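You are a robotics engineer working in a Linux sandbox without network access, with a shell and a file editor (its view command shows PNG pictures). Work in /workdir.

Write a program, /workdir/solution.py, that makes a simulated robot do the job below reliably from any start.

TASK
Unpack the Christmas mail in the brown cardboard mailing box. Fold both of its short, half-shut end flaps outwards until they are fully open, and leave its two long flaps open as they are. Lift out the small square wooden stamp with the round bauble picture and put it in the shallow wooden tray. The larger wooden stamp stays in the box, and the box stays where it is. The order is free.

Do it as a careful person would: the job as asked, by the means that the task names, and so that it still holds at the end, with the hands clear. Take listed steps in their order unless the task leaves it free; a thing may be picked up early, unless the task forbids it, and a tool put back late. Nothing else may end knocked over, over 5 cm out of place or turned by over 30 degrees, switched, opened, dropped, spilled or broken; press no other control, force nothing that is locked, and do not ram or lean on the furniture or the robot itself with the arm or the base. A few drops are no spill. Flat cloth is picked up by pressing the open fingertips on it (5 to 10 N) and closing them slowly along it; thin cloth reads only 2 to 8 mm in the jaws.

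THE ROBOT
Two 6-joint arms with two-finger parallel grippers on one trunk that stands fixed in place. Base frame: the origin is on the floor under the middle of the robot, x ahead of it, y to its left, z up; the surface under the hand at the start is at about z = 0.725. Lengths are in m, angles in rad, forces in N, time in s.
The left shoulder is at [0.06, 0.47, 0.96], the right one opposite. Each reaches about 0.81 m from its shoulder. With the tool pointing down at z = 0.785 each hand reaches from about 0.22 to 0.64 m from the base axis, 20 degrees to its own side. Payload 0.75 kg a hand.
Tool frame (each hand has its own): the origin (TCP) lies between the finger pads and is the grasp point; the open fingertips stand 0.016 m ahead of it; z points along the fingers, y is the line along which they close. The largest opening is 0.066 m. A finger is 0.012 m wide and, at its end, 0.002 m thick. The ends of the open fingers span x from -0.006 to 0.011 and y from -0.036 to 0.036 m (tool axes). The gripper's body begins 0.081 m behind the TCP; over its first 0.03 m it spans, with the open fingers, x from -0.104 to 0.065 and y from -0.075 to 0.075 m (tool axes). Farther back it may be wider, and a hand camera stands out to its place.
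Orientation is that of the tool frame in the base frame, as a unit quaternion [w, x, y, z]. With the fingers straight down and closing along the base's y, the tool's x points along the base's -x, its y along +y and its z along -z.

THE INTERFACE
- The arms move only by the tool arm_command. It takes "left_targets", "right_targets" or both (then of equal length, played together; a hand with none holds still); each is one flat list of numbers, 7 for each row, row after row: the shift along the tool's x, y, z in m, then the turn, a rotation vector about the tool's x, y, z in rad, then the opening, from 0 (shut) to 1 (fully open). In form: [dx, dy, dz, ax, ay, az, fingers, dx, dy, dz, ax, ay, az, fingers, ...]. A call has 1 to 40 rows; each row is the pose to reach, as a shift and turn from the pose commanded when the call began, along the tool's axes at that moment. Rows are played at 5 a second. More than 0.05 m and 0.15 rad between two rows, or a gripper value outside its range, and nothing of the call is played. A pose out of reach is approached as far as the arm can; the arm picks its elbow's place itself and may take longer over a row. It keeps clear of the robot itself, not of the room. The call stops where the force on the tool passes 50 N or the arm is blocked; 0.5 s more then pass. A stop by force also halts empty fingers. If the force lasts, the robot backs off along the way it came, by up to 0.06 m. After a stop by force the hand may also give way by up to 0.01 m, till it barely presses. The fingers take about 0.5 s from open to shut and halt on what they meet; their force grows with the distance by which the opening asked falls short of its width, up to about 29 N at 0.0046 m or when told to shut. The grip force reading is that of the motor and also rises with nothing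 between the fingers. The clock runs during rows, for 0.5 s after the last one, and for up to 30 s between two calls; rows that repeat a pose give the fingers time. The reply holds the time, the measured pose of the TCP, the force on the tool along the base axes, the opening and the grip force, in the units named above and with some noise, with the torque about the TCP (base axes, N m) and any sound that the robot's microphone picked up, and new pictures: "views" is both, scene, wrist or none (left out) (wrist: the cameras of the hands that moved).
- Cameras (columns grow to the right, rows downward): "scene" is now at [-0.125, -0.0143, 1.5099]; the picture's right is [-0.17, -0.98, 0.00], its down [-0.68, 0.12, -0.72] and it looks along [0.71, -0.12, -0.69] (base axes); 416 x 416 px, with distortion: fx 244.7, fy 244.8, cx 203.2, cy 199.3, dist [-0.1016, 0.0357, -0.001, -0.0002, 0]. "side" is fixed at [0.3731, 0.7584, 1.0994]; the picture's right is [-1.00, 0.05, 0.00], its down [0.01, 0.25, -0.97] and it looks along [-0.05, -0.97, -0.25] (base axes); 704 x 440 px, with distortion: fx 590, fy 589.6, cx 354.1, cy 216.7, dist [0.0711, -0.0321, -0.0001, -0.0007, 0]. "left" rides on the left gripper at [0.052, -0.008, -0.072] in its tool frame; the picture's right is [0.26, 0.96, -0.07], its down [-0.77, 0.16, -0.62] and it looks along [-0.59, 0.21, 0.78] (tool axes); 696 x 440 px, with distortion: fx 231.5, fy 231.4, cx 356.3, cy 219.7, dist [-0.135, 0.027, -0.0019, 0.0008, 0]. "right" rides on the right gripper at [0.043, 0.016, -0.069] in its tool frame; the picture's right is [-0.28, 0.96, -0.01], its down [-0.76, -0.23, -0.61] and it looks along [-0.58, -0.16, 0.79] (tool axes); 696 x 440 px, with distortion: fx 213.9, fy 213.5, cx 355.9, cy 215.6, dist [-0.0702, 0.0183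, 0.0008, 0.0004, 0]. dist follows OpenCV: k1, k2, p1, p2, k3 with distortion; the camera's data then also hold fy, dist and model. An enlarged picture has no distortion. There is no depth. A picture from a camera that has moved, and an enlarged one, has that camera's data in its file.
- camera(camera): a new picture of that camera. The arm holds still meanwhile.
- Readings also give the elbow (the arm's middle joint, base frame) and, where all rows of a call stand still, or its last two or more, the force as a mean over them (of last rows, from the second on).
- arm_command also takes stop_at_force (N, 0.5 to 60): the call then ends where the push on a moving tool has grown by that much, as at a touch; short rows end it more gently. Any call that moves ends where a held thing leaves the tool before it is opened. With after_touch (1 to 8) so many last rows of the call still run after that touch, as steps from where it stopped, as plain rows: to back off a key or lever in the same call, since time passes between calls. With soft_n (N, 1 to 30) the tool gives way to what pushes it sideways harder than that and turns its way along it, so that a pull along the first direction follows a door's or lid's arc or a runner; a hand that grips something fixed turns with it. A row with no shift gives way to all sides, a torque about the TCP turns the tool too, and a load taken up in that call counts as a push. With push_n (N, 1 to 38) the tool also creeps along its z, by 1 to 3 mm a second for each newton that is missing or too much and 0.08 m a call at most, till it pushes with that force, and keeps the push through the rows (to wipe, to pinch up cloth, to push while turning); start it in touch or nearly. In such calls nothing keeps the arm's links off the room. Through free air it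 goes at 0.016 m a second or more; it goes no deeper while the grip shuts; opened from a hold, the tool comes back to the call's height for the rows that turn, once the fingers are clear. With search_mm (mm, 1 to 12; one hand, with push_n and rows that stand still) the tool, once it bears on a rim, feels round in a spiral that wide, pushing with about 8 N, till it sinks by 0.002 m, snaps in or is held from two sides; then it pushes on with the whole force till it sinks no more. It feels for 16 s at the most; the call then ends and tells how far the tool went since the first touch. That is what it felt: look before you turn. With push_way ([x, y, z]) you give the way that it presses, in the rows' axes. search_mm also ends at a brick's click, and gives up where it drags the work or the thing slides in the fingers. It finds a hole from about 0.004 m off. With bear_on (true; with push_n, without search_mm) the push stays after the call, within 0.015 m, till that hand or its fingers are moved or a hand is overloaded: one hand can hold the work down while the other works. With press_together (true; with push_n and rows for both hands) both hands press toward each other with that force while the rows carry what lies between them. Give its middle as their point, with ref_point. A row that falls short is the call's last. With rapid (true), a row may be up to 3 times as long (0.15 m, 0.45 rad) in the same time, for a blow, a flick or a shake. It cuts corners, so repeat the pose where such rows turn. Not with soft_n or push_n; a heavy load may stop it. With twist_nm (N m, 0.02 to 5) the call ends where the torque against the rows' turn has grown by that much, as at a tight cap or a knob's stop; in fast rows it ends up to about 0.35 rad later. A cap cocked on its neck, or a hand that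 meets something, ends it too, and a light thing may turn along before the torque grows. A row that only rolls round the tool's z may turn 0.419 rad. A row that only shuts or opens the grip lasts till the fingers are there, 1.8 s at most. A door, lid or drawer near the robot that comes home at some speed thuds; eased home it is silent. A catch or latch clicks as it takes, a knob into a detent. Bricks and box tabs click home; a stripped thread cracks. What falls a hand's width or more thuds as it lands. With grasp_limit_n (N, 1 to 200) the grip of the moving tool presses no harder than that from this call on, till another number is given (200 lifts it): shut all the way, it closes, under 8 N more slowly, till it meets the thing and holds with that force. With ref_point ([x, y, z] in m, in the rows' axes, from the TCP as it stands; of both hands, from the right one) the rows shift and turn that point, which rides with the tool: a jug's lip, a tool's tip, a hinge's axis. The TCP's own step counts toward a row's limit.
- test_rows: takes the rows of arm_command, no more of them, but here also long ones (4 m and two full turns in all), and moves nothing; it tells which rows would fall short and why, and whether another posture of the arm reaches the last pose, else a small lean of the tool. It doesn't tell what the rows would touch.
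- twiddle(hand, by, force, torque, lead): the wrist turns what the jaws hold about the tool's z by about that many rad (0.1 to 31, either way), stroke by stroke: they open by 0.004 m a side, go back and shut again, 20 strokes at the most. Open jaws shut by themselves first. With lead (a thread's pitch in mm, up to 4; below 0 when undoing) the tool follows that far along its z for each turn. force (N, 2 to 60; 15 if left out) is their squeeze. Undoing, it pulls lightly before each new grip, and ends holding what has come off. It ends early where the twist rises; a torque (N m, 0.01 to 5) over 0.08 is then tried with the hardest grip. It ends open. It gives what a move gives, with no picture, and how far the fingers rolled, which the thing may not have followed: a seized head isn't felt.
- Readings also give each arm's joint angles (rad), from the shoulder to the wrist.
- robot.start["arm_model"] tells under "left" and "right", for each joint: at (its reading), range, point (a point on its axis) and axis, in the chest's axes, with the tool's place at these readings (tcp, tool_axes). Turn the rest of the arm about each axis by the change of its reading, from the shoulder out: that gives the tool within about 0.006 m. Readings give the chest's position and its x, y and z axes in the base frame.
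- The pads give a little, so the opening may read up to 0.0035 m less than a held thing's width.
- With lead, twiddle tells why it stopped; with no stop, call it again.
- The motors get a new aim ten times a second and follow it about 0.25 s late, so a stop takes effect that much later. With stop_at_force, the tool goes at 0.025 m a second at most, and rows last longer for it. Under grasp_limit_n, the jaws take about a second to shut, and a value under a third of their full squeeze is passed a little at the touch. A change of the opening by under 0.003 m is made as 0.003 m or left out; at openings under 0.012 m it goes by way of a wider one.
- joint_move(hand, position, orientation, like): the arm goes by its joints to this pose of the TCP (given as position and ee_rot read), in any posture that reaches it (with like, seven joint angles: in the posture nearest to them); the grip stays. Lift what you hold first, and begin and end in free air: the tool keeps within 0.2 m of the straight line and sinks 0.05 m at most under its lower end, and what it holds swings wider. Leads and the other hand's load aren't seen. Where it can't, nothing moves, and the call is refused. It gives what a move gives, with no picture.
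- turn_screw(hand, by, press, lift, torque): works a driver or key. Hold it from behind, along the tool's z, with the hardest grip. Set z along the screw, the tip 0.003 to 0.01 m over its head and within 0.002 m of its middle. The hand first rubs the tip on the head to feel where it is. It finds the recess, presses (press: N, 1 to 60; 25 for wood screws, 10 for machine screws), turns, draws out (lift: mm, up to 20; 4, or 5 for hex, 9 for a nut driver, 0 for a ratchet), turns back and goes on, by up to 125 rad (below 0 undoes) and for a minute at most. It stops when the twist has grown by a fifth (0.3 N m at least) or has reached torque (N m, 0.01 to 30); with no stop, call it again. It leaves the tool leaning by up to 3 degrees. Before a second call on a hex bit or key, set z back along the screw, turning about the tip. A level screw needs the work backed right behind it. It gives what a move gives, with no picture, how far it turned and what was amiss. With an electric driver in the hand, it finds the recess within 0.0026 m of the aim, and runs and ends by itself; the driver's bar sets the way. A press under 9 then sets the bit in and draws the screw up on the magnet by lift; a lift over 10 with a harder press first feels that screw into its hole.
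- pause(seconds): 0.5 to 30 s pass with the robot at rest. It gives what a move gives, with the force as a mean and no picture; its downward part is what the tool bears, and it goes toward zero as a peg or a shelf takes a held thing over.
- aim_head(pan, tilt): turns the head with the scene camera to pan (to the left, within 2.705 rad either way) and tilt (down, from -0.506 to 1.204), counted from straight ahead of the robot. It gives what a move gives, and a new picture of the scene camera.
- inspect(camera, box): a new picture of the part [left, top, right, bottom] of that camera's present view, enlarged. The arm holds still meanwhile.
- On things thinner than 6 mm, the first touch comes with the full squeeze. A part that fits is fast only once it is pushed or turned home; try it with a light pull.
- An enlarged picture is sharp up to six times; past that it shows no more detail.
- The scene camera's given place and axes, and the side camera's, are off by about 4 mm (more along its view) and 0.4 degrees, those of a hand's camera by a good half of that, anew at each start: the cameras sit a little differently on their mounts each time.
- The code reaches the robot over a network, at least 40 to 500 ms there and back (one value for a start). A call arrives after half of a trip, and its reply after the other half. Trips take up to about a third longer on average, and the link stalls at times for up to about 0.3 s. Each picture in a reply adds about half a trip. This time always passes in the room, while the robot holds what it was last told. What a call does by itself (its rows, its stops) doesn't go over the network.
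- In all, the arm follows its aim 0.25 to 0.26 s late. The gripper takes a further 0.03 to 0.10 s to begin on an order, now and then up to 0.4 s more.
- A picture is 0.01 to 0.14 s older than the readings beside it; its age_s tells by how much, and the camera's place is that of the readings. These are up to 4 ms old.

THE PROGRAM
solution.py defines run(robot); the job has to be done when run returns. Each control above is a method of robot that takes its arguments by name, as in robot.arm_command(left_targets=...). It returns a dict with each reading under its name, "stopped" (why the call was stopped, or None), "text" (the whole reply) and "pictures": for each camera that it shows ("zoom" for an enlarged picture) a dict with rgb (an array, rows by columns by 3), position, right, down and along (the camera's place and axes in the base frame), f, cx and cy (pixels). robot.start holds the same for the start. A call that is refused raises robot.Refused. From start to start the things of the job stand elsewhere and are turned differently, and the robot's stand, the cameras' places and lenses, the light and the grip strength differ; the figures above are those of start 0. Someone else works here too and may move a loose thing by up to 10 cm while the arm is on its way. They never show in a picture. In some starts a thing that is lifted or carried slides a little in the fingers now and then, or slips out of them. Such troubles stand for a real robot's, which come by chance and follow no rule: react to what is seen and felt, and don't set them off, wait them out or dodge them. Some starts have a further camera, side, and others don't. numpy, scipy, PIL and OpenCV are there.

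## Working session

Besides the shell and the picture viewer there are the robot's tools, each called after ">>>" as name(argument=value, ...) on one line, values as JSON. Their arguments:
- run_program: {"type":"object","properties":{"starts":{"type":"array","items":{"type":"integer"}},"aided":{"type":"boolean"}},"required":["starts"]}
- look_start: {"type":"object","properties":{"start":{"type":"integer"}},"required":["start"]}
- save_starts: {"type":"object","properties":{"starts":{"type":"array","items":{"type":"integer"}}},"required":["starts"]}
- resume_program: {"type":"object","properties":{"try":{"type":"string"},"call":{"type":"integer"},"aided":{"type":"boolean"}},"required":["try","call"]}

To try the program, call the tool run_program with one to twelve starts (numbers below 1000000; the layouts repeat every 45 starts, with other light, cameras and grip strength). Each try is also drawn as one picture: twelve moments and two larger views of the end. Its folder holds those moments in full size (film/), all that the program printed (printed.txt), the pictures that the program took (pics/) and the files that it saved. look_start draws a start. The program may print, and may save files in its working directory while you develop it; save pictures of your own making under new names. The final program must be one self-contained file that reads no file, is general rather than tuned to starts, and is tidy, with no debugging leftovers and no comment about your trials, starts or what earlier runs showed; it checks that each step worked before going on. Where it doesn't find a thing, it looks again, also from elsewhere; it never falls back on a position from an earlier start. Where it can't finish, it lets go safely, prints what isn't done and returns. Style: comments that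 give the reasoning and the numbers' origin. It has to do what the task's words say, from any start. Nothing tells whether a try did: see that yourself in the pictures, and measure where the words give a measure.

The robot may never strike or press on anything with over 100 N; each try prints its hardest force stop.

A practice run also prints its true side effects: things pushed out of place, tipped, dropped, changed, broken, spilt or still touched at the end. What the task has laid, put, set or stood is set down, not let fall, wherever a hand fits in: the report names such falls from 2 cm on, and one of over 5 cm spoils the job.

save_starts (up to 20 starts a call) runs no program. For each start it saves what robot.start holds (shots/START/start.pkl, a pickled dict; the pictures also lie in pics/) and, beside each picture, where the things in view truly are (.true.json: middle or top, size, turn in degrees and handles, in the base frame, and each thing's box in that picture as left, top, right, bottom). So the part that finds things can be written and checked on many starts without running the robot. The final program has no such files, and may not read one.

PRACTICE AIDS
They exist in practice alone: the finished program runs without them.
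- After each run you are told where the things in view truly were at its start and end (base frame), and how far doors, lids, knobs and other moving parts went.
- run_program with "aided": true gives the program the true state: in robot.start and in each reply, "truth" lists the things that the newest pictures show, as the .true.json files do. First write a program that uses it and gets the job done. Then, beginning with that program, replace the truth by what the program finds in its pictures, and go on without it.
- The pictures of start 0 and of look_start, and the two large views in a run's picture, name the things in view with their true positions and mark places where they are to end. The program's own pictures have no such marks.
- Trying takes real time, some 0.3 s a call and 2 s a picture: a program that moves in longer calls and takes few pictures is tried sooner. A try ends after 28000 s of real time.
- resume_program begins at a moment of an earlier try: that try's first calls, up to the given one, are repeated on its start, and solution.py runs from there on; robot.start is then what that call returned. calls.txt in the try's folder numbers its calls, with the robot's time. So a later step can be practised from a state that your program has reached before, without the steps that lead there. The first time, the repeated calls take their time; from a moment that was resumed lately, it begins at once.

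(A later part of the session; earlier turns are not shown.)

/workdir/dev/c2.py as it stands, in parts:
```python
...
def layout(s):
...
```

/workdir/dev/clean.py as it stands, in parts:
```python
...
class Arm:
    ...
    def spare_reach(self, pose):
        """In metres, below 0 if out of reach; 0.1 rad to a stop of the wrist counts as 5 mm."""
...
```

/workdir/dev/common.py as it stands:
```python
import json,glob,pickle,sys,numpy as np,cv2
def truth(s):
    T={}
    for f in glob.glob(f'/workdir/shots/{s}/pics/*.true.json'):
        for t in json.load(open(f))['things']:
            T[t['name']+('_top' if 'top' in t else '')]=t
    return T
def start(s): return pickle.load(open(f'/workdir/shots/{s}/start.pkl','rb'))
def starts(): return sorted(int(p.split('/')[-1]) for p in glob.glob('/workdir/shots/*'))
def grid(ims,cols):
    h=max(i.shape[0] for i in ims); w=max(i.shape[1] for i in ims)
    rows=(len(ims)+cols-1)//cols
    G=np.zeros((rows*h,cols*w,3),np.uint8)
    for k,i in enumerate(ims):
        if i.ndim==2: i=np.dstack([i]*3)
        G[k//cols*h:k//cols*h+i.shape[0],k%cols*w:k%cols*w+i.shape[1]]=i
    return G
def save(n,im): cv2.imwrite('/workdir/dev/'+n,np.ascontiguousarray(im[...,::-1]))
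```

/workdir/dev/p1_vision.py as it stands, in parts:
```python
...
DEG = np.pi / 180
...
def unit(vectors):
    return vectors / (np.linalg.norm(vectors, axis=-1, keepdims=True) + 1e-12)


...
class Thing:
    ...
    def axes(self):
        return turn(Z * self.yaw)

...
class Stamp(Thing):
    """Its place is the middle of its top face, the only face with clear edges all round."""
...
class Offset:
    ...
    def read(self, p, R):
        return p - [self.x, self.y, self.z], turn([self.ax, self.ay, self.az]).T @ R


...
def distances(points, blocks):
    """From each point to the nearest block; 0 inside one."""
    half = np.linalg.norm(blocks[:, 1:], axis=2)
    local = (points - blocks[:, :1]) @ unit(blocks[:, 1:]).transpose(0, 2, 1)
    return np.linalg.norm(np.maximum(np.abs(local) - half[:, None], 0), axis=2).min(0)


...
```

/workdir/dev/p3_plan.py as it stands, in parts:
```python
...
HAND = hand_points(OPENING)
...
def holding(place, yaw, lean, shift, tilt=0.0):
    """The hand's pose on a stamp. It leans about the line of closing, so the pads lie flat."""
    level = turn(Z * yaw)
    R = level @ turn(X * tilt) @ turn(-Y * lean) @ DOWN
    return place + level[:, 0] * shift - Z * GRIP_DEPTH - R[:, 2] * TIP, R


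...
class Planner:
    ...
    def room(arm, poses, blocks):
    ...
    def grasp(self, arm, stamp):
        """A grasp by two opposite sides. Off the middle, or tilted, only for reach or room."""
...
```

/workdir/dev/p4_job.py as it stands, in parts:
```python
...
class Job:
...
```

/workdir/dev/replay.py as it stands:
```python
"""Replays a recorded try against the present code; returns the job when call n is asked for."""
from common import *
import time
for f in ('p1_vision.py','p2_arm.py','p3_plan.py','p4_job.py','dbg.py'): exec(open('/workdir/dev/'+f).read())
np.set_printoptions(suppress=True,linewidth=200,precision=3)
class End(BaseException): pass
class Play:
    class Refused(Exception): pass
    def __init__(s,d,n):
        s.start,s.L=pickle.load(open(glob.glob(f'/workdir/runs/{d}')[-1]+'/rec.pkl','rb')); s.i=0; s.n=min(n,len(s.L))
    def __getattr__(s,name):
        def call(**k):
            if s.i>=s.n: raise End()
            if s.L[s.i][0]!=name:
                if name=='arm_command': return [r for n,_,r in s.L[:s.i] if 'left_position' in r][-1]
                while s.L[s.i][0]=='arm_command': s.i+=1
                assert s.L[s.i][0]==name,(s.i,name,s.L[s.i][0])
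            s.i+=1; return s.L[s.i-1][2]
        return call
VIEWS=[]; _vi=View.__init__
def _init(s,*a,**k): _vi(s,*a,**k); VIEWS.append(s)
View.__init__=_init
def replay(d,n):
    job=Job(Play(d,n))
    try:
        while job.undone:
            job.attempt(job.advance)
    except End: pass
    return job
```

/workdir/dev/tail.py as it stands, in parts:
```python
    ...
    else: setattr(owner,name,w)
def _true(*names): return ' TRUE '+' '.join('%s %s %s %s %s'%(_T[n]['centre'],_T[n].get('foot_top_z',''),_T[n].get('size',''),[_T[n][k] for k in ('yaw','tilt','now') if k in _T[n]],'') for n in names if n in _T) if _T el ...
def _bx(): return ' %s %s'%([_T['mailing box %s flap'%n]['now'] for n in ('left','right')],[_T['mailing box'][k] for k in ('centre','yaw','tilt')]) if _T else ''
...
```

>>> run_program(starts=[141,142,143,144,145,146,147,148], aided=true)

```text
start 141: the program ran to its end; ended at 295 s after 130 calls; force stops 0; side effects: stamp bauble tipped; stamp bauble was dropped, not set down; bauble stamp was let fall 16 cm into its place; picture: runs/015_start141/film.png
truly, at the start (base frame, m): mailing box left flap middle [0.496, 0.223, 0.776], turned to 30.0 degrees (shut 0.0, open 112.0); mailing box right flap middle [0.464, -0.027, 0.776], turned to 30.0 degrees (shut 0.0, open 106.0); bauble stamp middle [0.48, 0.098, 0.735], turned -97.0 degrees; wooden stamp tray top [0.38, -0.282, 0.706], turned -104.0 degrees; mailing box front flap middle [0.414, 0.106, 0.791], turned to 116.0 degrees (shut 0.0, open 116.0); mailing box back flap middle [0.539, 0.091, 0.793], turned to 99.0 degrees (shut 0.0, open 99.0); snowflake stamp middle [0.447, -0.198, 0.717], turned -111.0 degrees; mailing box middle [0.48, 0.098, 0.733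], turned -97.0 degrees; gingerbread stamp middle [0.48, 0.098, 0.715], turned -97.0 degrees; tree stamp middle [0.425, -0.284, 0.717], turned -108.0 degrees; wooden stamp tray middle [0.38, -0.282, 0.713], turned -104.0 degrees; star stamp middle [0.408, -0.371, 0.717], turned -99.0 degrees; brown chipboard tag middle [0.673, -0.271, 0.702], turned -91.0 degrees; white wrapping paper middle [0.713, 0.133, 0.72]; large cellophane bag middle [0.726, 0.109, 0.719]; paper gift bag middle [0.725, 0.13, 0.713]
truly, at the end (base frame, m): mailing box left flap middle [0.515, 0.238, 0.784], turned to 121.8 degrees (shut 0.0, open 112.0); mailing box right flap middle [0.466, -0.078, 0.785], turned to 120.5 degrees (shut 0.0, open 106.0); bauble stamp middle [0.468, -0.021, 0.715], turned 95.0 degrees; wooden stamp tray top [0.38, -0.282, 0.706], turned -104.0 degrees; star stamp middle [0.408, -0.371, 0.717], turned -99.0 degrees; ink mixing tile middle [0.512, -0.537, 0.704], turned -72.0 degrees
truly, parts that move: mailing box left flap turns from 0 (shut) to 112 (open) degrees: 30 at the start, 30 to 123.9 on the way, 121.8 at the end; mailing box right flap turns from 0 (shut) to 106 (open) degrees: 30 at the start, 29.8 to 120.5 on the way, 120.5 at the end; mailing box front flap turns from 0 (shut) to 116 (open) degrees: 116 at the start, 116 to 116.2 on the way, 116.2 at the end; mailing box back flap turns from 0 (shut) to 99 (open) degrees: 99 at the start, 99 to 99.1 on the way, 99.1 at the end
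Broke off: practice drop at [0.491 0.047 0.887]
Broke off: no hand can take the stamp toward the tray
Broke off: no hand can take the stamp toward the tray
Broke off: no hand can take the stamp toward the tray
GAVE UP
GAVE UP
Done: both end flaps are open and the bauble stamp lies in the tray.

start 142: the program ran to its end; ended at 427 s after 164 calls; force stops 0; side effects: stamp bauble tipped; stamp bauble was dropped, not set down; bauble stamp was let fall 14 cm into its place; picture: runs/015_start142/film.png
truly, at the start (base frame, m): mailing box left flap middle [0.464, 0.231, 0.879], turned to 30.0 degrees (shut 0.0, open 112.0); mailing box right flap middle [0.482, -0.035, 0.879], turned to 30.0 degrees (shut 0.0, open 106.0); bauble stamp middle [0.473, 0.098, 0.832], turned -86.0 degrees; wooden stamp tray top [0.463, -0.359, 0.794], turned -2.0 degrees; mailing box front flap middle [0.402, 0.094, 0.895], turned to 116.0 degrees (shut 0.0, open 116.0); mailing box back flap middle [0.535, 0.102, 0.898], turned to 99.0 degrees (shut 0.0, open 99.0); mailing box middle [0.473, 0.098, 0.829], turned -86.0 degrees; gingerbread stamp middle [0.473, 0.098, 0.806], turned -86.0 degrees; snowflake stamp middle [0.364, -0.305, 0.807], turned -8.0 degrees; tree stamp middle [0.454, -0.308, 0.807], turned -6.0 degrees; star stamp middle [0.545, -0.305, 0.807], turned 3.0 degrees; wooden stamp tray middle [0.463, -0.359, 0.802], turned -2.0 degrees
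truly, at the end (base frame, m): mailing box left flap middle [0.48, 0.258, 0.889], turned to 117.0 degrees (shut 0.0, open 112.0); mailing box right flap middle [0.508, -0.08, 0.888], turned to 121.0 degrees (shut 0.0, open 106.0); bauble stamp middle [0.528, 0.083, 0.831], turned -85.0 degrees; wooden stamp tray top [0.463, -0.359, 0.794], turned -2.0 degrees; snowflake stamp middle [0.364, -0.305, 0.807], turned -8.0 degrees; wooden stamp tray middle [0.463, -0.359, 0.802], turned -2.0 degrees; tree stamp middle [0.454, -0.308, 0.807], turned -6.0 degrees; ink mixing tile middle [0.574, -0.654, 0.792], turned -102.0 degrees; star stamp middle [0.545, -0.305, 0.807], turned 3.0 degrees
truly, parts that move: mailing box left flap turns from 0 (shut) to 112 (open) degrees: 30 at the start, 30 to 118.1 on the way, 117 at the end; mailing box right flap turns from 0 (shut) to 106 (open) degrees: 30 at the start, 29.9 to 121 on the way, 121 at the end; mailing box front flap turns from 0 (shut) to 116 (open) degrees: 116 at the start, 116 to 120.7 on the way, 120.7 at the end; mailing box back flap turns from 0 (shut) to 99 (open) degrees: 99 at the start, 99 to 99 on the way, 99 at the end
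Broke off: practice drop at [0.427 0.065 0.983]
Broke off: the stamp is no longer where it was
Broke off: the stamp is no longer where it was
Broke off: the stamp is no longer where it was
GAVE UP
GAVE UP
Done: both end flaps are open and the bauble stamp lies in the tray.

start 143: the program ran to its end; ended at 328 s after 142 calls; force stops 0; side effects: stamp bauble tipped; stamp bauble was dropped, not set down; bauble stamp was let fall 14 cm into its place; picture: runs/015_start143/film.png
truly, at the start (base frame, m): mailing box left flap middle [0.485, 0.265, 0.802], turned to 30.0 degrees (shut 0.0, open 112.0); mailing box right flap middle [0.484, 0.013, 0.802], turned to 30.0 degrees (shut 0.0, open 106.0); bauble stamp middle [0.484, 0.139, 0.762], turned -90.0 degrees; wooden stamp tray top [0.371, -0.215, 0.731], turned -80.0 degrees; snowflake stamp middle [0.398, -0.119, 0.742], turned -86.0 degrees; mailing box front flap middle [0.417, 0.139, 0.817], turned to 116.0 degrees (shut 0.0, open 116.0); tree stamp middle [0.413, -0.198, 0.742], turned -84.0 degrees; wooden stamp tray middle [0.371, -0.215, 0.738], turned -80.0 degrees; mailing box back flap middle [0.544, 0.139, 0.82], turned to 99.0 degrees (shut 0.0, open 99.0); star stamp middle [0.431, -0.276, 0.742], turned -75.0 degrees; mailing box middle [0.484, 0.139, 0.759], turned -90.0 degrees; gingerbread stamp middle [0.484, 0.139, 0.74], turned -90.0 degrees
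truly, at the end (base frame, m): mailing box left flap middle [0.484, 0.302, 0.811], turned to 124.1 degrees (shut 0.0, open 112.0); mailing box right flap middle [0.486, -0.021, 0.811], turned to 122.4 degrees (shut 0.0, open 106.0); bauble stamp middle [0.499, 0.044, 0.74], turned 2.0 degrees; wooden stamp tray top [0.371, -0.215, 0.731], turned -80.0 degrees; ink mixing tile middle [0.558, -0.551, 0.729], turned -125.0 degrees; star stamp middle [0.431, -0.276, 0.742], turned -75.0 degrees
truly, parts that move: mailing box left flap turns from 0 (shut) to 112 (open) degrees: 30 at the start, 30 to 124.1 on the way, 124.1 at the end; mailing box right flap turns from 0 (shut) to 106 (open) degrees: 30 at the start, 29.9 to 122.4 on the way, 122.4 at the end; mailing box front flap turns from 0 (shut) to 116 (open) degrees: 116 at the start, 116 to 116.1 on the way, 116.1 at the end; mailing box back flap turns from 0 (shut) to 99 (open) degrees: 99 at the start, 99 to 99 on the way, 99 at the end
Broke off: practice drop at [0.474 0.093 0.9  ]
Broke off: the fingers did not close on the stamp's sides
Broke off: no hand can take the stamp toward the tray
Broke off: no hand can take the stamp toward the tray
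GAVE UP
GAVE UP
Done: both end flaps are open and the bauble stamp lies in the tray.

start 144: the program ran to its end; ended at 422 s after 162 calls; force stops 0; side effects: stamp bauble tipped; stamp bauble was dropped, not set down; bauble stamp was let fall 15 cm into its place; picture: runs/015_start144/film.png
truly, at the start (base frame, m): mailing box left flap middle [0.491, 0.254, 0.814], turned to 30.0 degrees (shut 0.0, open 112.0); mailing box right flap middle [0.468, -0.013, 0.814], turned to 30.0 degrees (shut 0.0, open 106.0); bauble stamp middle [0.479, 0.121, 0.767], turned -95.0 degrees; wooden stamp tray top [0.391, -0.156, 0.736], turned -10.0 degrees; mailing box front flap middle [0.409, 0.127, 0.83], turned to 116.0 degrees (shut 0.0, open 116.0); mailing box back flap middle [0.542, 0.115, 0.833], turned to 99.0 degrees (shut 0.0, open 99.0); snowflake stamp middle [0.311, -0.09, 0.747], turned -17.0 degrees; tree stamp middle [0.391, -0.103, 0.747], turned -14.0 degrees; mailing box middle [0.479, 0.121, 0.767], turned -95.0 degrees; gingerbread stamp middle [0.479, 0.121, 0.745], turned -95.0 degrees; wooden stamp tray middle [0.391, -0.156, 0.743], turned -10.0 degrees; star stamp middle [0.472, -0.112, 0.747], turned -5.0 degrees; white wrapping paper middle [0.719, 0.133, 0.75]; paper gift bag middle [0.732, 0.129, 0.742]; large cellophane bag middle [0.732, 0.108, 0.748]; white chipboard tag middle [0.73, 0.478, 0.731], turned -34.0 degrees
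truly, at the end (base frame, m): mailing box left flap middle [0.498, 0.286, 0.824], turned to 121.3 degrees (shut 0.0, open 112.0); mailing box right flap middle [0.465, -0.053, 0.823], turned to 123.3 degrees (shut 0.0, open 106.0); bauble stamp middle [0.504, 0.025, 0.745], turned 178.0 degrees; wooden stamp tray top [0.391, -0.156, 0.736], turned -10.0 degrees; ink mixing tile middle [0.52, -0.504, 0.733], turned -141.0 degrees
truly, parts that move: mailing box left flap turns from 0 (shut) to 112 (open) degrees: 30 at the start, 30 to 121.4 on the way, 121.3 at the end; mailing box right flap turns from 0 (shut) to 106 (open) degrees: 30 at the start, 29.7 to 123.3 on the way, 123.3 at the end; mailing box front flap turns from 0 (shut) to 116 (open) degrees: 116 at the start, 116 to 133.6 on the way, 133.6 at the end; mailing box back flap turns from 0 (shut) to 99 (open) degrees: 99 at the start, 99 to 99.1 on the way, 99.1 at the end; embossing press lever turns from 0 (shut) to 23 (open) degrees: -0 at the start, -0 to -0 on the way, -0 at the end
Broke off: practice drop at [0.397 0.083 0.929]
Broke off: no hand can take the stamp toward the tray
Broke off: no hand can take the stamp toward the tray
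Broke off: the fingers did not close on the stamp's sides
GAVE UP
GAVE UP
Done: both end flaps are open and the bauble stamp lies in the tray.

start 145: the program ran to its end; ended at 516 s after 198 calls; force stops 0; side effects: stamp bauble tipped; stamp bauble was dropped, not set down; bauble stamp was let fall 17 cm into its place; picture: runs/015_start145/film.png
truly, at the start (base frame, m): mailing box left flap middle [0.501, 0.263, 0.866], turned to 30.0 degrees (shut 0.0, open 112.0); mailing box right flap middle [0.472, -0.022, 0.866], turned to 30.0 degrees (shut 0.0, open 106.0); bauble stamp middle [0.486, 0.121, 0.823], turned -96.0 degrees; wooden stamp tray top [0.418, -0.302, 0.786], turned -9.0 degrees; mailing box front flap middle [0.411, 0.128, 0.882], turned to 116.0 degrees (shut 0.0, open 116.0); mailing box back flap middle [0.554, 0.114, 0.885], turned to 99.0 degrees (shut 0.0, open 99.0); mailing box middle [0.486, 0.121, 0.817], turned -96.0 degrees; gingerbread stamp middle [0.486, 0.121, 0.797], turned -96.0 degrees; snowflake stamp middle [0.317, -0.234, 0.799], turned -16.0 degrees; tree stamp middle [0.416, -0.25, 0.799], turned -14.0 degrees; wooden stamp tray middle [0.418, -0.302, 0.794], turned -9.0 degrees; star stamp middle [0.515, -0.261, 0.799], turned -5.0 degrees; white wrapping paper middle [0.75, 0.153, 0.802]; large cellophane bag middle [0.766, 0.127, 0.8]; paper gift bag middle [0.764, 0.149, 0.793]
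truly, at the end (base frame, m): mailing box left flap middle [0.502, 0.303, 0.875], turned to 123.0 degrees (shut 0.0, open 112.0); mailing box right flap middle [0.469, -0.06, 0.876], turned to 120.4 degrees (shut 0.0, open 106.0); bauble stamp middle [0.496, -0.023, 0.797], turned 178.0 degrees; wooden stamp tray top [0.418, -0.302, 0.786], turned -9.0 degrees; wooden stamp tray middle [0.418, -0.302, 0.794], turned -9.0 degrees; ink mixing tile middle [0.574, -0.587, 0.783], turned -116.0 degrees; tree stamp middle [0.416, -0.25, 0.799], turned -14.0 degrees; snowflake stamp middle [0.317, -0.234, 0.799], turned -16.0 degrees; star stamp middle [0.515, -0.261, 0.799], turned -5.0 degrees; mailing box front flap middle [0.409, 0.128, 0.882], turned to 116.5 degrees (shut 0.0, open 116.0)
truly, parts that move: mailing box left flap turns from 0 (shut) to 112 (open) degrees: 30 at the start, 30 to 123 on the way, 123 at the end; mailing box right flap turns from 0 (shut) to 106 (open) degrees: 30 at the start, 29.9 to 120.4 on the way, 120.4 at the end; mailing box front flap turns from 0 (shut) to 116 (open) degrees: 116 at the start, 116 to 116.5 on the way, 116.5 at the end; mailing box back flap turns from 0 (shut) to 99 (open) degrees: 99 at the start, 99 to 99 on the way, 99 at the end
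Broke off: practice drop at [0.432 0.076 0.976]
Broke off: the stamp is no longer where it was
Broke off: the stamp is no longer where it was
Broke off: the stamp is no longer where it was
GAVE UP
GAVE UP
Done: both end flaps are open and the bauble stamp lies in the tray.

start 146: the program ran to its end; ended at 305 s after 140 calls; force stops 0; side effects: stamp bauble was dropped, not set down; bauble stamp was let fall 16 cm into its place; picture: runs/015_start146/film.png
truly, at the start (base frame, m): mailing box left flap middle [0.497, 0.342, 0.773], turned to 30.0 degrees (shut 0.0, open 112.0); mailing box right flap middle [0.51, 0.093, 0.773], turned to 30.0 degrees (shut 0.0, open 106.0); bauble stamp middle [0.504, 0.218, 0.733], turned -87.0 degrees; wooden stamp tray top [0.469, -0.083, 0.705], turned 16.0 degrees; snowflake stamp middle [0.367, -0.066, 0.715], turned 10.0 degrees; tree stamp middle [0.448, -0.042, 0.715], turned 12.0 degrees; mailing box front flap middle [0.438, 0.214, 0.788], turned to 116.0 degrees (shut 0.0, open 116.0); wooden stamp tray middle [0.469, -0.083, 0.712], turned 16.0 degrees; star stamp middle [0.527, -0.014, 0.715], turned 21.0 degrees; mailing box back flap middle [0.562, 0.221, 0.79], turned to 99.0 degrees (shut 0.0, open 99.0); mailing box middle [0.504, 0.218, 0.731], turned -87.0 degrees; gingerbread stamp middle [0.504, 0.218, 0.713], turned -87.0 degrees; white wrapping paper middle [0.726, 0.26, 0.718]; white chipboard tag middle [0.685, 0.61, 0.699], turned 31.0 degrees
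truly, at the end (base frame, m): mailing box left flap middle [0.496, 0.375, 0.782], turned to 122.1 degrees (shut 0.0, open 112.0); mailing box right flap middle [0.513, 0.055, 0.779], turned to 131.7 degrees (shut 0.0, open 106.0); bauble stamp middle [0.511, 0.096, 0.713], turned 86.0 degrees; wooden stamp tray top [0.469, -0.083, 0.705], turned 16.0 degrees; mailing box front flap middle [0.438, 0.213, 0.787], turned to 118.3 degrees (shut 0.0, open 116.0)
truly, parts that move: mailing box left flap turns from 0 (shut) to 112 (open) degrees: 30 at the start, 30 to 122.1 on the way, 122.1 at the end; mailing box right flap turns from 0 (shut) to 106 (open) degrees: 30 at the start, 29.9 to 131.7 on the way, 131.7 at the end; mailing box front flap turns from 0 (shut) to 116 (open) degrees: 116 at the start, 116 to 118.3 on the way, 118.3 at the end; mailing box back flap turns from 0 (shut) to 99 (open) degrees: 99 at the start, 99 to 99 on the way, 99 at the end; postal scale tare button slides from 0 (shut) to 2 (open) mm: -0 at the start, -0 to -0 on the way, -0 at the end
Broke off: practice drop at [0.453 0.166 0.876]
Broke off: no hand can take the stamp toward the tray
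Broke off: no hand can take the stamp toward the tray
Broke off: no hand can take the stamp toward the tray
GAVE UP
GAVE UP
Done: both end flaps are open and the bauble stamp lies in the tray.

start 147: the program ran to its end; ended at 398 s after 160 calls; force stops 0; side effects: stamp bauble tipped; stamp bauble was dropped, not set down; bauble stamp was let fall 14 cm into its place; picture: runs/015_start147/film.png
truly, at the start (base frame, m): mailing box left flap middle [0.485, 0.239, 0.791], turned to 30.0 degrees (shut 0.0, open 112.0); mailing box right flap middle [0.511, -0.012, 0.791], turned to 30.0 degrees (shut 0.0, open 106.0); bauble stamp middle [0.498, 0.114, 0.755], turned -84.0 degrees; wooden stamp tray top [0.498, -0.261, 0.722], turned 12.0 degrees; mailing box front flap middle [0.431, 0.107, 0.806], turned to 116.0 degrees (shut 0.0, open 116.0); snowflake stamp middle [0.4, -0.234, 0.734], turned 5.0 degrees; tree stamp middle [0.479, -0.217, 0.734], turned 8.0 degrees; star stamp middle [0.558, -0.196, 0.734], turned 17.0 degrees; mailing box back flap middle [0.557, 0.12, 0.808], turned to 99.0 degrees (shut 0.0, open 99.0); wooden stamp tray middle [0.498, -0.261, 0.73], turned 12.0 degrees; mailing box middle [0.498, 0.114, 0.749], turned -84.0 degrees; gingerbread stamp middle [0.498, 0.114, 0.732], turned -84.0 degrees; brown chipboard tag middle [0.727, -0.234, 0.717], turned -68.0 degrees
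truly, at the end (base frame, m): mailing box left flap middle [0.476, 0.281, 0.799], turned to 125.0 degrees (shut 0.0, open 112.0); mailing box right flap middle [0.517, -0.039, 0.8], turned to 122.2 degrees (shut 0.0, open 106.0); bauble stamp middle [0.52, 0.026, 0.74], turned 120.0 degrees; wooden stamp tray top [0.498, -0.261, 0.722], turned 12.0 degrees
truly, parts that move: mailing box left flap turns from 0 (shut) to 112 (open) degrees: 30 at the start, 30 to 125 on the way, 125 at the end; mailing box right flap turns from 0 (shut) to 106 (open) degrees: 30 at the start, 29.9 to 122.2 on the way, 122.2 at the end; mailing box front flap turns from 0 (shut) to 116 (open) degrees: 116 at the start, 116 to 120.9 on the way, 120.9 at the end; mailing box back flap turns from 0 (shut) to 99 (open) degrees: 99 at the start, 99 to 99.1 on the way, 99.1 at the end
Broke off: practice drop at [0.442 0.08  0.893]
Broke off: no hand can take the stamp toward the tray
Broke off: no hand can take the stamp toward the tray
Broke off: no hand can take the stamp toward the tray
GAVE UP
GAVE UP
Done: both end flaps are open and the bauble stamp lies in the tray.

start 148: the program ran to its end; ended at 363 s after 146 calls; force stops 0; side effects: stamp bauble was dropped, not set down; bauble stamp was let fall 16 cm into its place; picture: runs/015_start148/film.png
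truly, at the start (base frame, m): mailing box left flap middle [0.529, 0.245, 0.911], turned to 30.0 degrees (shut 0.0, open 112.0); mailing box right flap middle [0.482, -0.047, 0.911], turned to 30.0 degrees (shut 0.0, open 106.0); bauble stamp middle [0.505, 0.099, 0.861], turned -99.0 degrees; wooden stamp tray top [0.482, -0.275, 0.824], turned -179.0 degrees; mailing box front flap middle [0.428, 0.111, 0.928], turned to 116.0 degrees (shut 0.0, open 116.0); star stamp middle [0.397, -0.334, 0.837], turned -174.0 degrees; wooden stamp tray middle [0.482, -0.275, 0.833], turned -179.0 degrees; mailing box middle [0.505, 0.099, 0.858], turned -99.0 degrees; mailing box back flap middle [0.574, 0.088, 0.931], turned to 99.0 degrees (shut 0.0, open 99.0); gingerbread stamp middle [0.505, 0.099, 0.835], turned -99.0 degrees; tree stamp middle [0.494, -0.327, 0.837], turned 177.0 degrees; postal scale tare button middle [0.634, 0.809, 0.838], slid to -0.0 (shut 0.0, open 0.002)
truly, at the end (base frame, m): mailing box left flap middle [0.541, 0.299, 0.918], turned to 131.7 degrees (shut 0.0, open 112.0); mailing box right flap middle [0.477, -0.076, 0.921], turned to 121.1 degrees (shut 0.0, open 106.0); bauble stamp middle [0.505, 0.026, 0.835], turned -15.0 degrees; wooden stamp tray top [0.482, -0.275, 0.824], turned -179.0 degrees; star stamp middle [0.397, -0.334, 0.837], turned -174.0 degrees; tree stamp middle [0.494, -0.327, 0.837], turned 177.0 degrees; ink mixing tile middle [0.549, -0.606, 0.821], turned -101.0 degrees; wooden stamp tray middle [0.482, -0.275, 0.833], turned -179.0 degrees; snowflake stamp middle [0.591, -0.325, 0.837], turned 174.0 degrees; mailing box front flap middle [0.431, 0.123, 0.928], turned to 116.3 degrees (shut 0.0, open 116.0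)
truly, parts that move: mailing box left flap turns from 0 (shut) to 112 (open) degrees: 30 at the start, 30 to 131.7 on the way, 131.7 at the end; mailing box right flap turns from 0 (shut) to 106 (open) degrees: 30 at the start, 29.8 to 121.1 on the way, 121.1 at the end; mailing box front flap turns from 0 (shut) to 116 (open) degrees: 116 at the start, 116 to 116.3 on the way, 116.3 at the end; mailing box back flap turns from 0 (shut) to 99 (open) degrees: 99 at the start, 99 to 99.1 on the way, 99.1 at the end; postal scale tare button slides from 0 (shut) to 2 (open) mm: -0 at the start, -0 to -0 on the way, -0 at the end
Broke off: the left arm stopped in row 14 (left hand): the held thing left the tool; the commanded pose is now the measured one
Broke off: practice drop at [0.496 0.036 1.032]
Broke off: no hand can take the stamp toward the tray
Broke off: no hand can take the stamp toward the tray
GAVE UP
GAVE UP
Done: both end flaps are open and the bauble stamp lies in the tray.
```

```bash
cd /workdir/dev; cat > d3.py <<'E'
# collect the views into the box after each practice drop
from replay import *
from replay import _draw
out=[]; ims=[]
_sib=Job.stamp_in_box
def sib(j,any_face):
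    r=_sib(j,any_face)
    if j.fallen and not any_face:
        T={}
        for n,k,x in j.robot.L[:j.robot.i]:
            for t in x.get('truth') or []:
                if 'centre' in t: T[t['name']]=t
        key=(d,tuple(T['bauble stamp']['centre']))
        if key not in [o['key'] for o in out]:
            out.append(dict(key=key,views=VIEWS[-2:],box=j.box,tray=j.tray,side=j.side,T=T,start=j.robot.start,offset=j.calibration[j.arms[0]]))
            print(d,T['bauble stamp'],T['gingerbread stamp'],T['mailing box'],flush=True)
    return r
Job.stamp_in_box=sib
for d in sys.argv[2:]:
    try: replay(d,999)
    except Exception as e: print('ERR',d,repr(e))
import copyreg
def pack(o): 
    o=dict(o); o['views']=[{k:(vars(x) if isinstance(x,Offset) else x) for k,x in vars(v).items()} for v in o['views']]
    for k in ('box','tray','offset'): o[k]=vars(o[k])
    return o
pickle.dump([pack(o) for o in out],open(sys.argv[1],'wb'))
E
python3 d3.py /tmp/dropA.pkl 015_start14{1,2,3,4} > o1.txt & python3 d3.py /tmp/dropB.pkl 015_start14{5,6,7,8} > o2.txt; wait; grep -hv Broke o1.txt o2.txt | sed "s/'name': //g; s/'foot_top_z'/ft/g; s/'centre': //g;s/'//g"; for s in 141 142 143 144 145 146 147 148; do echo $s; grep "< locate_stamp\|find_outline\|< sight_stamp" ../runs/015_start$s/log.txt | sed -n 3,10p | sed 's/  */ /g' | cut -c1-150; done
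```

```text
ERR 015_start141 AssertionError((104, inspect, pause))
ERR 015_start142 AssertionError((100, aim_head, inspect))
ERR 015_start143 AssertionError((104, inspect, pause))
ERR 015_start144 AssertionError((108, pause, inspect))
ERR 015_start145 AssertionError((106, inspect, pause))
ERR 015_start146 AssertionError((106, aim_head, inspect))
ERR 015_start147 AssertionError((107, inspect, pause))
015_start148 {bauble stamp, [0.518, 0.095, 0.861], size: [0.047, 0.047, 0.026], yaw: -47.0, tilt: 0, ft: [0.848, 0.874]} {gingerbread stamp, [0.507, 0.104, 0.835], size: [0.087, 0.072, 0.026], yaw: -99.0, tilt: 0, ft: [0.822, 0.848]} {mailing box, [0.509, 0.11, 0.858], size: [0.349, 0.132, 0.082], yaw: -100.0, tilt: 0, ft: [0.817, 0.899]}
ERR 015_start148 AssertionError((130, inspect, pause))
141
109 < locate_stamp None Stamp(0.470 -0.007 0.753 y3.9 s0.0369) TRUE [0.468, -0.021, 0.715] [0.704, 0.725] [0.046, 0.046, 0.02] [95.0, 180] 10s
119 < locate_stamp None Stamp(0.476 -0.021 0.725 y3.9 s0.0416) TRUE [0.468, -0.021, 0.715] [0.704, 0.725] [0.046, 0.046, 0.02] [95.0, 180] 11s
129 < locate_stamp None Stamp(0.476 -0.020 0.725 y4.3 s0.0416) TRUE [0.468, -0.021, 0.715] [0.704, 0.725] [0.046, 0.046, 0.02] [95.0, 180] 9s
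142
113 < find_outline [0.681 Edge(0.498 0.075 0.829 y6.0 s0.0457)] 26s
113 < find_outline [0.140 Stamp(0.409 -0.280 0.812 y0.0 s0.0457)] 25s
113 < locate_stamp None Edge(0.498 0.075 0.829 y6.0 s0.0457) TRUE [0.528, 0.083, 0.831] [0.814, 0.849] [0.045, 0.045, 0.026] [-85.0, 169] 67s
119 < find_outline [4.533 Edge(0.510 0.117 0.829 y96.0 s0.0457)] 2s
139 < find_outline [0.658 Edge(0.498 0.075 0.829 y6.0 s0.0457)] 18s
139 < find_outline [0.186 Stamp(0.409 -0.280 0.812 y0.0 s0.0457)] 27s
139 < locate_stamp None Edge(0.498 0.075 0.829 y6.0 s0.0457) TRUE [0.528, 0.083, 0.831] [0.814, 0.849] [0.045, 0.045, 0.026] [-85.0, 169] 61s
145 < find_outline [4.365 Edge(0.510 0.117 0.829 y96.0 s0.0457)] 1s
143
109 < locate_stamp None Stamp(0.488 0.054 0.771 y272.5 s0.0325) TRUE [0.499, 0.044, 0.74] [0.729, 0.751] [0.041, 0.041, 0.022] [2.0, 180] 9s
115 < sight_stamp None Stamp(0.487 0.042 0.771 y272.3 s0.0406) TRUE [0.499, 0.044, 0.74] [0.729, 0.751] [0.041, 0.041, 0.022] [2.0, 180] 0s
131 < locate_stamp None Stamp(0.500 0.040 0.743 y270.8 s0.0367) TRUE [0.499, 0.044, 0.74] [0.729, 0.751] [0.041, 0.041, 0.022] [2.0, 180] 10s
141 < locate_stamp None Stamp(0.499 0.041 0.744 y272.7 s0.0368) TRUE [0.499, 0.044, 0.74] [0.729, 0.751] [0.041, 0.041, 0.022] [2.0, 180] 10s
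144
121 < find_outline [1.468 Edge(0.461 0.143 0.778 y84.0 s0.0413)] 21s
121 < find_outline [1.749 Edge(0.440 0.090 0.784 y96.0 s0.0413)] 18s
121 < locate_stamp None Edge(0.440 0.090 0.784 y96.0 s0.0413) TRUE [0.504, 0.025, 0.745] [0.734, 0.756] [0.041, 0.041, 0.022] [178.0, 180] 57s
140 < find_outline [1.428 Edge(0.462 0.143 0.778 y84.0 s0.0413)] 22s
140 < find_outline [1.766 Edge(0.440 0.090 0.784 y96.0 s0.0413)] 16s
140 < locate_stamp None Edge(0.440 0.090 0.784 y96.0 s0.0413) TRUE [0.504, 0.025, 0.745] [0.734, 0.756] [0.041, 0.041, 0.022] [178.0, 180] 54s
150 < locate_stamp None Stamp(0.491 0.029 0.785 y87.3 s0.0342) TRUE [0.504, 0.025, 0.745] [0.734, 0.756] [0.041, 0.041, 0.022] [178.0, 180] 8s
156 < sight_stamp None Stamp(0.486 0.027 0.786 y88.5 s0.0414) TRUE [0.504, 0.025, 0.745] [0.734, 0.756] [0.041, 0.041, 0.022] [178.0, 180] 0s
145
120 < find_outline [0.469 Stamp(0.502 -0.015 0.803 y90.0 s0.0450)] 31s
120 < find_outline [0.314 Edge(0.473 -0.225 0.831 y174.0 s0.0450)] 26s
126 < find_outline [1.866 Edge(0.432 0.124 0.851 y6.0 s0.0450)] 7s
126 < find_outline [2.076 Edge(0.438 0.121 0.828 y174.0 s0.0450)] 4s
126 < locate_stamp None Edge(0.437 0.121 0.827 y175.2 s0.0434) TRUE [0.496, -0.023, 0.797] [0.784, 0.81] [0.045, 0.045, 0.026] [178.0, 180] 103s
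132 < find_outline [9.203 Edge(0.489 0.151 0.828 y90.0 s0.0450)] 1s
152 < find_outline [0.463 Stamp(0.502 -0.015 0.803 y0.0 s0.0450)] 24s
152 < find_outline [0.324 Edge(0.473 -0.225 0.831 y174.0 s0.0450)] 22s
146
119 < locate_stamp None Stamp(0.514 0.100 0.719 y176.1 s0.0409) TRUE [0.511, 0.096, 0.713] [0.702, 0.723] [0.041, 0.041, 0.021] [86.0, 0] 16s
129 < locate_stamp None Stamp(0.514 0.100 0.719 y176.0 s0.0409) TRUE [0.511, 0.096, 0.713] [0.702, 0.723] [0.041, 0.041, 0.021] [86.0, 0] 9s
139 < locate_stamp None Stamp(0.514 0.100 0.719 y176.2 s0.0409) TRUE [0.511, 0.096, 0.713] [0.702, 0.723] [0.041, 0.041, 0.021] [86.0, 0] 8s
147
121 < find_outline [2.897 Edge(0.515 0.032 0.757 y120.0 s0.0400)] 24s
121 < find_outline [0.542 Edge(0.613 -0.016 0.763 y0.0 s0.0400)] 23s
121 < locate_stamp None Edge(0.515 0.032 0.757 y120.0 s0.0400) TRUE [0.52, 0.026, 0.74] [0.72, 0.76] [0.04, 0.04, 0.024] [120.0, 90] 65s
140 < find_outline [2.837 Edge(0.515 0.032 0.757 y120.0 s0.0400)] 23s
140 < find_outline [0.521 Edge(0.613 -0.016 0.763 y0.0 s0.0400)] 23s
140 < locate_stamp None Edge(0.515 0.032 0.757 y120.0 s0.0400) TRUE [0.52, 0.026, 0.74] [0.72, 0.76] [0.04, 0.04, 0.024] [120.0, 90] 61s
159 < find_outline [2.912 Edge(0.515 0.032 0.757 y120.0 s0.0400)] 16s
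159 < find_outline [0.506 Edge(0.613 -0.016 0.763 y0.0 s0.0400)] 16s
148
111 < locate_stamp None Stamp(0.522 0.096 0.887 y42.4 s0.0474) TRUE [0.518, 0.095, 0.861] [0.848, 0.874] [0.047, 0.047, 0.026] [-47.0, 0] 9s
117 < sight_stamp None Stamp(0.523 0.097 0.886 y43.3 s0.0468) TRUE [0.518, 0.095, 0.861] [0.848, 0.874] [0.047, 0.047, 0.026] [-47.0, 0] 0s
135 < locate_stamp None Stamp(0.508 0.028 0.861 y74.1 s0.0476) TRUE [0.505, 0.026, 0.835] [0.822, 0.848] [0.047, 0.047, 0.026] [-15.0, 0] 8s
145 < locate_stamp None Stamp(0.506 0.029 0.867 y74.0 s0.0466) TRUE [0.505, 0.026, 0.835] [0.822, 0.848] [0.047, 0.047, 0.026] [-15.0, 0] 9s
```

```bash
cd /workdir/dev; cat c2.py; sed -n 1,40p c1.py
```

```text
from common import *
import time
for f in ('p1_vision.py','p2_arm.py','p3_plan.py'): exec(open(f).read())
np.set_printoptions(suppress=True,linewidth=200,precision=3)
class Rb: pass
bp=best_plan
def best_plan(options,make):
    def mk(*a):
        p=make(*a)
        if p: p.work=type('L',(list,),{})(p.work); p.work.args=a; p.work.room=p.score
        return p
    return bp(options,mk)
def layout(s):
    rb=Rb(); rb.start=start(s%45); T=truth(s%45); arms=Arm(rb,'left'),Arm(rb,'right')
    b=T['mailing box']; t=T['wooden stamp tray']
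    box=Box(*b['centre'][:2],b['foot_top_z'][0],(b['yaw']+90)*DEG,*b['size'])
    tray=Tray(*t['centre'][:2],t['foot_top_z'][0],(t['yaw']+90)*DEG,*t['size'])
    if s>=45:
        g=np.random.default_rng(s); box.x,box.y,box.z,box.yaw=g.uniform(.41,.565),g.uniform(.04,.235),g.uniform(.68,.83),g.uniform(-10,10)*DEG
        tray.z=box.z; tray.y=min(tray.y,box.y-.36)
        for a in arms: a.offset=Offset(*g.normal(0,.005,3),*g.normal(0,.04,3))
    return arms,box,tray,T
if __name__=='__main__':
  for s in map(int,sys.argv[1:]):
    arms,box,tray,T=layout(s); o='%2d'%s; t0=time.time()
    for name in ('left','right'):
        o+=' |'
        while getattr(box,name)<FLAP_AIM-.1:
            p=Planner(box,tray).flap(arms,name)
            if not p: o+=' NONE %s'%box.place; break
            a=p.work.args; o+=' %s%.0f/%.0f-%.0f l%.0f s%.0f r%.0f;'%(a[0].side[0].upper(),*np.array(a[1:5])/DEG,a[5]*1e3,p.work.room*1e3)
            setattr(box,name,a[3]-2*DEG)
    print(o,'%.0fs'%(time.time()-t0),flush=True)
from common import *
import time
for f in ('p1_vision.py','p2_arm.py','p3_plan.py'): exec(open(f).read())
np.set_printoptions(suppress=True,linewidth=200,precision=3)
class Rb: pass
def pose_at(box,name,phi,lean,shift,overlap=0.028):
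    out=Box.OUTWARD[name]; hinge,L,_=box.flap(name)
    R=box.axes@turn(X*out[1]*(np.pi/2-phi))@turn(-Y*lean)@DOWN
    tip=hinge+(L-overlap)*(Z*np.sin(phi)-out*np.cos(phi))+X*shift
    return box.place+box.axes@tip-R@[0.002,0,TIP],R
PH=np.arange(50,131,5)
for s in map(int,sys.argv[1:]):
    rb=Rb(); rb.start=start(s); T=truth(s); L,R=Arm(rb,'left'),Arm(rb,'right')
    b=T['mailing box']; t=T['wooden stamp tray']
    box=Box(*b['centre'][:2],b['foot_top_z'][0],(b['yaw']+90)*DEG,*b['size'])
    tray=Tray(*t['centre'][:2],t['foot_top_z'][0],(t['yaw']+90)*DEG,*t['size'])
    P=Planner(box,tray); o='%2d'%s
    for name,arm in (('left',L),('right',L),('right',R)):
        line=''
        for phi in PH:
            c='.'
            for k,lean in enumerate(np.arange(0,50,8)):
                if any(arm.reaches(ps,SPARE_REACH) and P.room(arm,[ps],P.obstacles(name))>0.006 for ps in [pose_at(box,name,phi*DEG,lean*DEG,sh) for sh in (0,-.012,.012,-.024,.024)]):
                    c=str(k); break
            line+=c
        o+=' | '+line
    print(o,flush=True)
```

```bash
cd /workdir/dev; cat > c3.py <<'E'
# how often a fallen stamp can be grasped
from c2 import *
import c2
kinds=sys.argv[1].split(',')
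for kind in kinds:
    res=''; t0=time.time()
    for s in range(45):
        arms,box,tray,T=layout(s); box.left=box.right=122*DEG; box.front=116*DEG; box.back=99*DEG
        g=np.random.default_rng(s); side,_,th=T['bauble stamp']['size']; yaw=g.uniform(0,90)*DEG
        half=side/2*(abs(np.cos(yaw))+abs(np.sin(yaw)))
        if kind=='top': p=[g.uniform(-.018,.018),g.uniform(-.018,.018),.004+2*th]
        if kind=='floor': p=[g.uniform(-1,1)*(box.width/2-half-.004),g.choice([-1,-1,1])*g.uniform(side*.92+half+.002,box.length/2-half-.005),.004+th]
        if kind=='front': p=[-box.width/2-half-g.uniform(0,.04),g.uniform(-.1,.02),th]
        st=Stamp(*(box.place+box.axes@p),box.yaw+yaw,side)
        P=Planner(box,tray); pl=P.grasp(arms[0],st) or P.grasp(arms[1],st)
        res+=pl.arm.side[0] if pl else '.'
        if len(sys.argv)>2: print(s,np.round(p,3),st.place,round(yaw/DEG),pl and np.array(pl.hold))
    print(kind,res,45-res.count('.'),'%.0fs'%(time.time()-t0),flush=True)
E
python3 c3.py top,front > o1.txt & python3 c3.py floor v > o2.txt; wait; cat o1.txt o2.txt
```

```text
top l.llll...lllllll.lllllllll.lll.ll.l.lll.lll.l 34 9s
front .lllll.lllllllll.lllll.lll.lllllllllll..lll.l 37 15s
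0 [-0.01  -0.077  0.028] [ 0.437 -0.001  0.753] 57 None
1 [ 0.021 -0.112  0.026] [ 0.519 -0.007  0.736] 46 None
2 [-0.012 -0.074  0.026] [0.445 0.084 0.745] 24 None
3 [-0.016 -0.109  0.029] [0.46  0.076 0.828] 8 None
4 [0.001 0.076 0.029] [0.554 0.194 0.831] 85 None
5 [ 0.016 -0.081  0.026] [0.545 0.025 0.741] 72 None
6 [-0.006  0.09   0.024] [0.485 0.188 0.725] 48 None
7 [ 0.02  -0.085  0.03 ] [0.499 0.014 0.818] 56 None
8 [ 0.024 -0.106  0.026] [0.508 0.033 0.751] 29 None
9 [-0.014 -0.114  0.026] [0.456 0.008 0.756] 78 None
10 [-0.021  0.078  0.03 ] [0.473 0.201 0.81 ] 86 [2.968 0.07  0.    0.   ]
11 [-0.    -0.065  0.025] [0.507 0.152 0.724] 12 [ 0.254 -0.07   0.     0.   ]
12 [ 0.024 -0.074  0.028] [0.529 0.042 0.744] 23 None
13 [ 0.024 -0.091  0.03 ] [0.515 0.005 0.847] 78 None
14 [-0.009 -0.128  0.03 ] [ 0.539 -0.016  0.837] 75 None
15 [ 0.016 -0.081  0.029] [0.452 0.125 0.758] 62 None
16 [-0.003  0.087  0.027] [0.536 0.25  0.728] 51 None
17 [-0.018 -0.086  0.026] [0.491 0.063 0.748] 76 None
18 [0.01  0.091 0.028] [0.56  0.235 0.836] 36 None
19 [ 0.025 -0.08   0.028] [0.538 0.096 0.82 ] 38 None
20 [-0.003  0.113  0.029] [0.518 0.185 0.815] 25 None
21 [ 0.006 -0.076  0.028] [0.497 0.03  0.757] 70 None
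22 [-0.016  0.116  0.029] [0.504 0.234 0.819] 33 None
23 [ 0.006 -0.078  0.027] [0.527 0.022 0.744] 62 None
24 [-0.006  0.115  0.029] [0.537 0.219 0.837] 30 None
25 [-0.034 -0.107  0.03 ] [0.465 0.003 0.849] 14 None
26 [-0.013 -0.115  0.029] [0.531 0.059 0.828] 44 None
27 [-0.011  0.094  0.03 ] [0.453 0.276 0.818] 63 None
28 [0.023 0.084 0.03 ] [0.525 0.251 0.838] 77 None
29 [ 0.    -0.082  0.026] [0.486 0.043 0.745] 5 [-2.958 -0.209  0.     0.   ]
30 [-0.003 -0.094  0.024] [ 0.533 -0.031  0.736] 21 None
31 [-0.026 -0.091  0.024] [ 0.445 -0.024  0.718] 81 None
32 [ 0.004 -0.095  0.028] [0.528 0.01  0.845] 14 None
33 [0.003 0.081 0.027] [0.454 0.245 0.737] 40 None
34 [ 0.031 -0.122  0.03 ] [0.472 0.02  0.812] 0 None
35 [-0.002  0.11   0.029] [0.523 0.243 0.764] 30 None
36 [-0.005 -0.091  0.026] [0.455 0.05  0.758] 16 None
37 [ 0.007 -0.101  0.027] [0.494 0.101 0.756] 63 None
38 [-0.013 -0.117  0.03 ] [0.509 0.07  0.851] 44 None
39 [0.002 0.084 0.026] [0.536 0.229 0.741] 45 None
40 [ 0.009 -0.077  0.025] [0.507 0.063 0.741] 66 None
41 [0.017 0.123 0.028] [0.488 0.22  0.823] 86 None
42 [-0.003 -0.101  0.026] [0.507 0.059 0.761] 70 None
43 [-0.018 -0.103  0.025] [0.463 0.04  0.717] 59 None
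44 [-0.014 -0.121  0.027] [0.502 0.083 0.731] 11 None
floor ..........ll.................l............... 3 11s
```

```bash
cd /workdir/dev; cat > c4.py <<'E'
# how much room the best grasp of a fallen stamp leaves
from c2 import *
from scipy.optimize import minimize
def best(P,arm,st,maxtilt=15):
    skewmax=max(a for a in np.arange(0,30)*DEG if st.side/np.cos(a)+.016*np.tan(a)<=0.058 or a==0)
    def pose(v,k): 
        p,R=holding(st.place,st.yaw+k*np.pi/2+v[0],v[1],v[2]*.04,v[3]); return p+Z*v[4]*.04,R
    def f(v,k):
        p,R=pose(v,k); sr=arm.spare_reach((p,R))
        pts=p+HAND@R.T; b=P.blocks
        half=np.linalg.norm(b[:,1:],axis=2); loc=(pts-b[:,:1])@unit(b[:,1:]).transpose(0,2,1)
        return -min(distances(pts,b).min(),sr)
    out=[]
    g=np.random.default_rng(0); lo=np.array([-skewmax,-.6,-.3,-maxtilt*DEG,0]); hi=np.array([skewmax,.6,.3,maxtilt*DEG,.15])
    for k in range(4):
        for v in g.uniform(lo,hi,(500,5)):
            p,R=pose(v,k)
            if arm.spare_reach((p,R))<.005: continue
            r=P.room(arm,[(p+Z*h,R) for h in (0,.01,.02,.035)],P.blocks)
            out.append((r,k,v))
    return max(out,key=lambda o:o[0]) if out else (-.001,0,np.zeros(5))
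for kind in sys.argv[1].split(','):
  for df,db in ((0,0),(20,0),(20,20)):
    res=[]; t0=time.time()
    for s in range(45):
        arms,box,tray,T=layout(s); box.left=box.right=122*DEG; box.front=(116+df)*DEG; box.back=(99+db)*DEG
        g=np.random.default_rng(s); side,_,th=T['bauble stamp']['size']; yaw=g.uniform(0,90)*DEG
        half=side/2*(abs(np.cos(yaw))+abs(np.sin(yaw)))
        if kind=='top': p=[g.uniform(-.018,.018),g.uniform(-.018,.018),.004+2*th]
        if kind=='floor': p=[g.uniform(-1,1)*(box.width/2-half-.004),g.choice([-1,-1,1])*g.uniform(side*.92+half+.002,box.length/2-half-.005),.004+th]
        st=Stamp(*(box.place+box.axes@p),box.yaw+yaw,side)
        P=Planner(box,tray); r=max(best(P,a,st)[0] for a in arms)
        res.append(round(r*1e3))
    print(kind,df,db,*res,'|',(np.array(res)>=3).sum(),'%.0fs'%(time.time()-t0),flush=True)
E
python3 c4.py top > o1.txt & python3 c4.py floor > o2.txt; wait; cat o1.txt o2.txt
```

```text
top 0 0 17 9 20 20 14 20 13 15 19 20 20 20 20 20 20 20 17 20 9 19 15 20 10 20 18 19 14 20 20 20 20 20 20 15 20 20 20 20 14 11 20 20 20 16 20 | 45 52s
top 20 0 20 12 20 20 20 20 13 19 20 20 20 20 20 20 20 20 18 20 14 20 20 20 12 20 19 20 15 20 20 20 20 20 20 15 20 20 20 20 15 14 20 20 20 17 20 | 45 57s
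top 20 20 20 15 20 20 20 20 14 19 20 20 20 20 20 20 20 20 19 20 14 20 20 20 18 20 20 20 16 20 20 20 20 20 20 17 20 20 20 20 16 14 20 20 20 19 20 | 45 59s
floor 0 0 5 0 9 5 1 3 0 2 0 0 11 9 6 3 0 5 1 4 2 5 1 4 0 1 2 0 0 2 6 7 0 0 0 2 6 0 4 0 0 1 5 0 0 0 0 | 17 39s
floor 20 0 8 0 9 5 8 3 0 7 0 0 11 9 6 3 0 9 1 4 4 5 5 6 2 4 5 0 0 4 6 7 0 0 0 5 6 0 4 0 3 1 7 0 0 0 0 | 26 42s
floor 20 20 8 0 12 5 9 3 0 7 0 0 14 10 6 5 0 9 2 5 5 6 8 6 2 4 8 0 0 7 8 10 0 0 0 6 6 0 5 0 5 4 7 0 0 0 0 | 27 41s
```

```bash
cd /workdir/dev; cat > d3.py <<'E'
# collect the views into the box after each practice drop, with the true box
from replay import *
out=[]
for d in sorted(sum((glob.glob(f'/workdir/runs/{a}*') for a in sys.argv[2:]),[])):
    st,L=pickle.load(open(d+'/rec.pkl','rb')); log=open(d+'/log.txt').read().split('\n'); seen=[]
    for j,l in enumerate(log):
        if '> stamp_in_box' in l and 'False' in l:
            i=int(l.split()[0]); T={}
            e=next(int(m.split()[0]) for m in log[j+1:] if '< fit' in m)
            for n,k,x in L[:e]:
                for t in x.get('truth') or []:
                    if 'centre' in t: T[t['name']]=t
            c=np.array(T['bauble stamp']['centre'])
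            if any(np.linalg.norm(c-s)<.003 for s in seen): continue
            seen.append(c)
            pics=[(L[k][2]['pictures']['left'],L[k-1][2]) for k in range(i,e) if L[k][0]=='camera']
            out.append(dict(d=d[14:],T=T,pics=pics,start=st,first=len(seen)==1))
            print(d[14:],len(pics),T['bauble stamp']['centre'],T['bauble stamp']['tilt'])
pickle.dump(out,open(sys.argv[1],'wb'))
ims=[o['pics'][-1][0]['rgb'] for o in out if not o['first']]
save('v.png',grid(ims,3))
E
python3 d3.py /tmp/drop.pkl 015
```

```text
015_start141 2 [0.49, 0.083, 0.735] 0
015_start141 2 [0.468, -0.021, 0.715] 180
015_start142 2 [0.491, 0.085, 0.832] 0
015_start142 2 [0.528, 0.083, 0.831] 169
015_start143 2 [0.485, 0.141, 0.762] 0
015_start143 2 [0.499, 0.044, 0.74] 180
015_start144 2 [0.481, 0.117, 0.767] 0
015_start144 2 [0.504, 0.025, 0.745] 180
015_start145 2 [0.485, 0.121, 0.823] 0
015_start145 2 [0.496, -0.023, 0.797] 180
015_start146 2 [0.504, 0.217, 0.733] 0
015_start146 2 [0.511, 0.096, 0.713] 0
015_start147 2 [0.495, 0.123, 0.755] 0
015_start147 2 [0.52, 0.026, 0.74] 90
015_start148 2 [0.507, 0.104, 0.861] 0
015_start148 2 [0.518, 0.095, 0.861] 0
015_start148 2 [0.505, 0.026, 0.835] 0
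```

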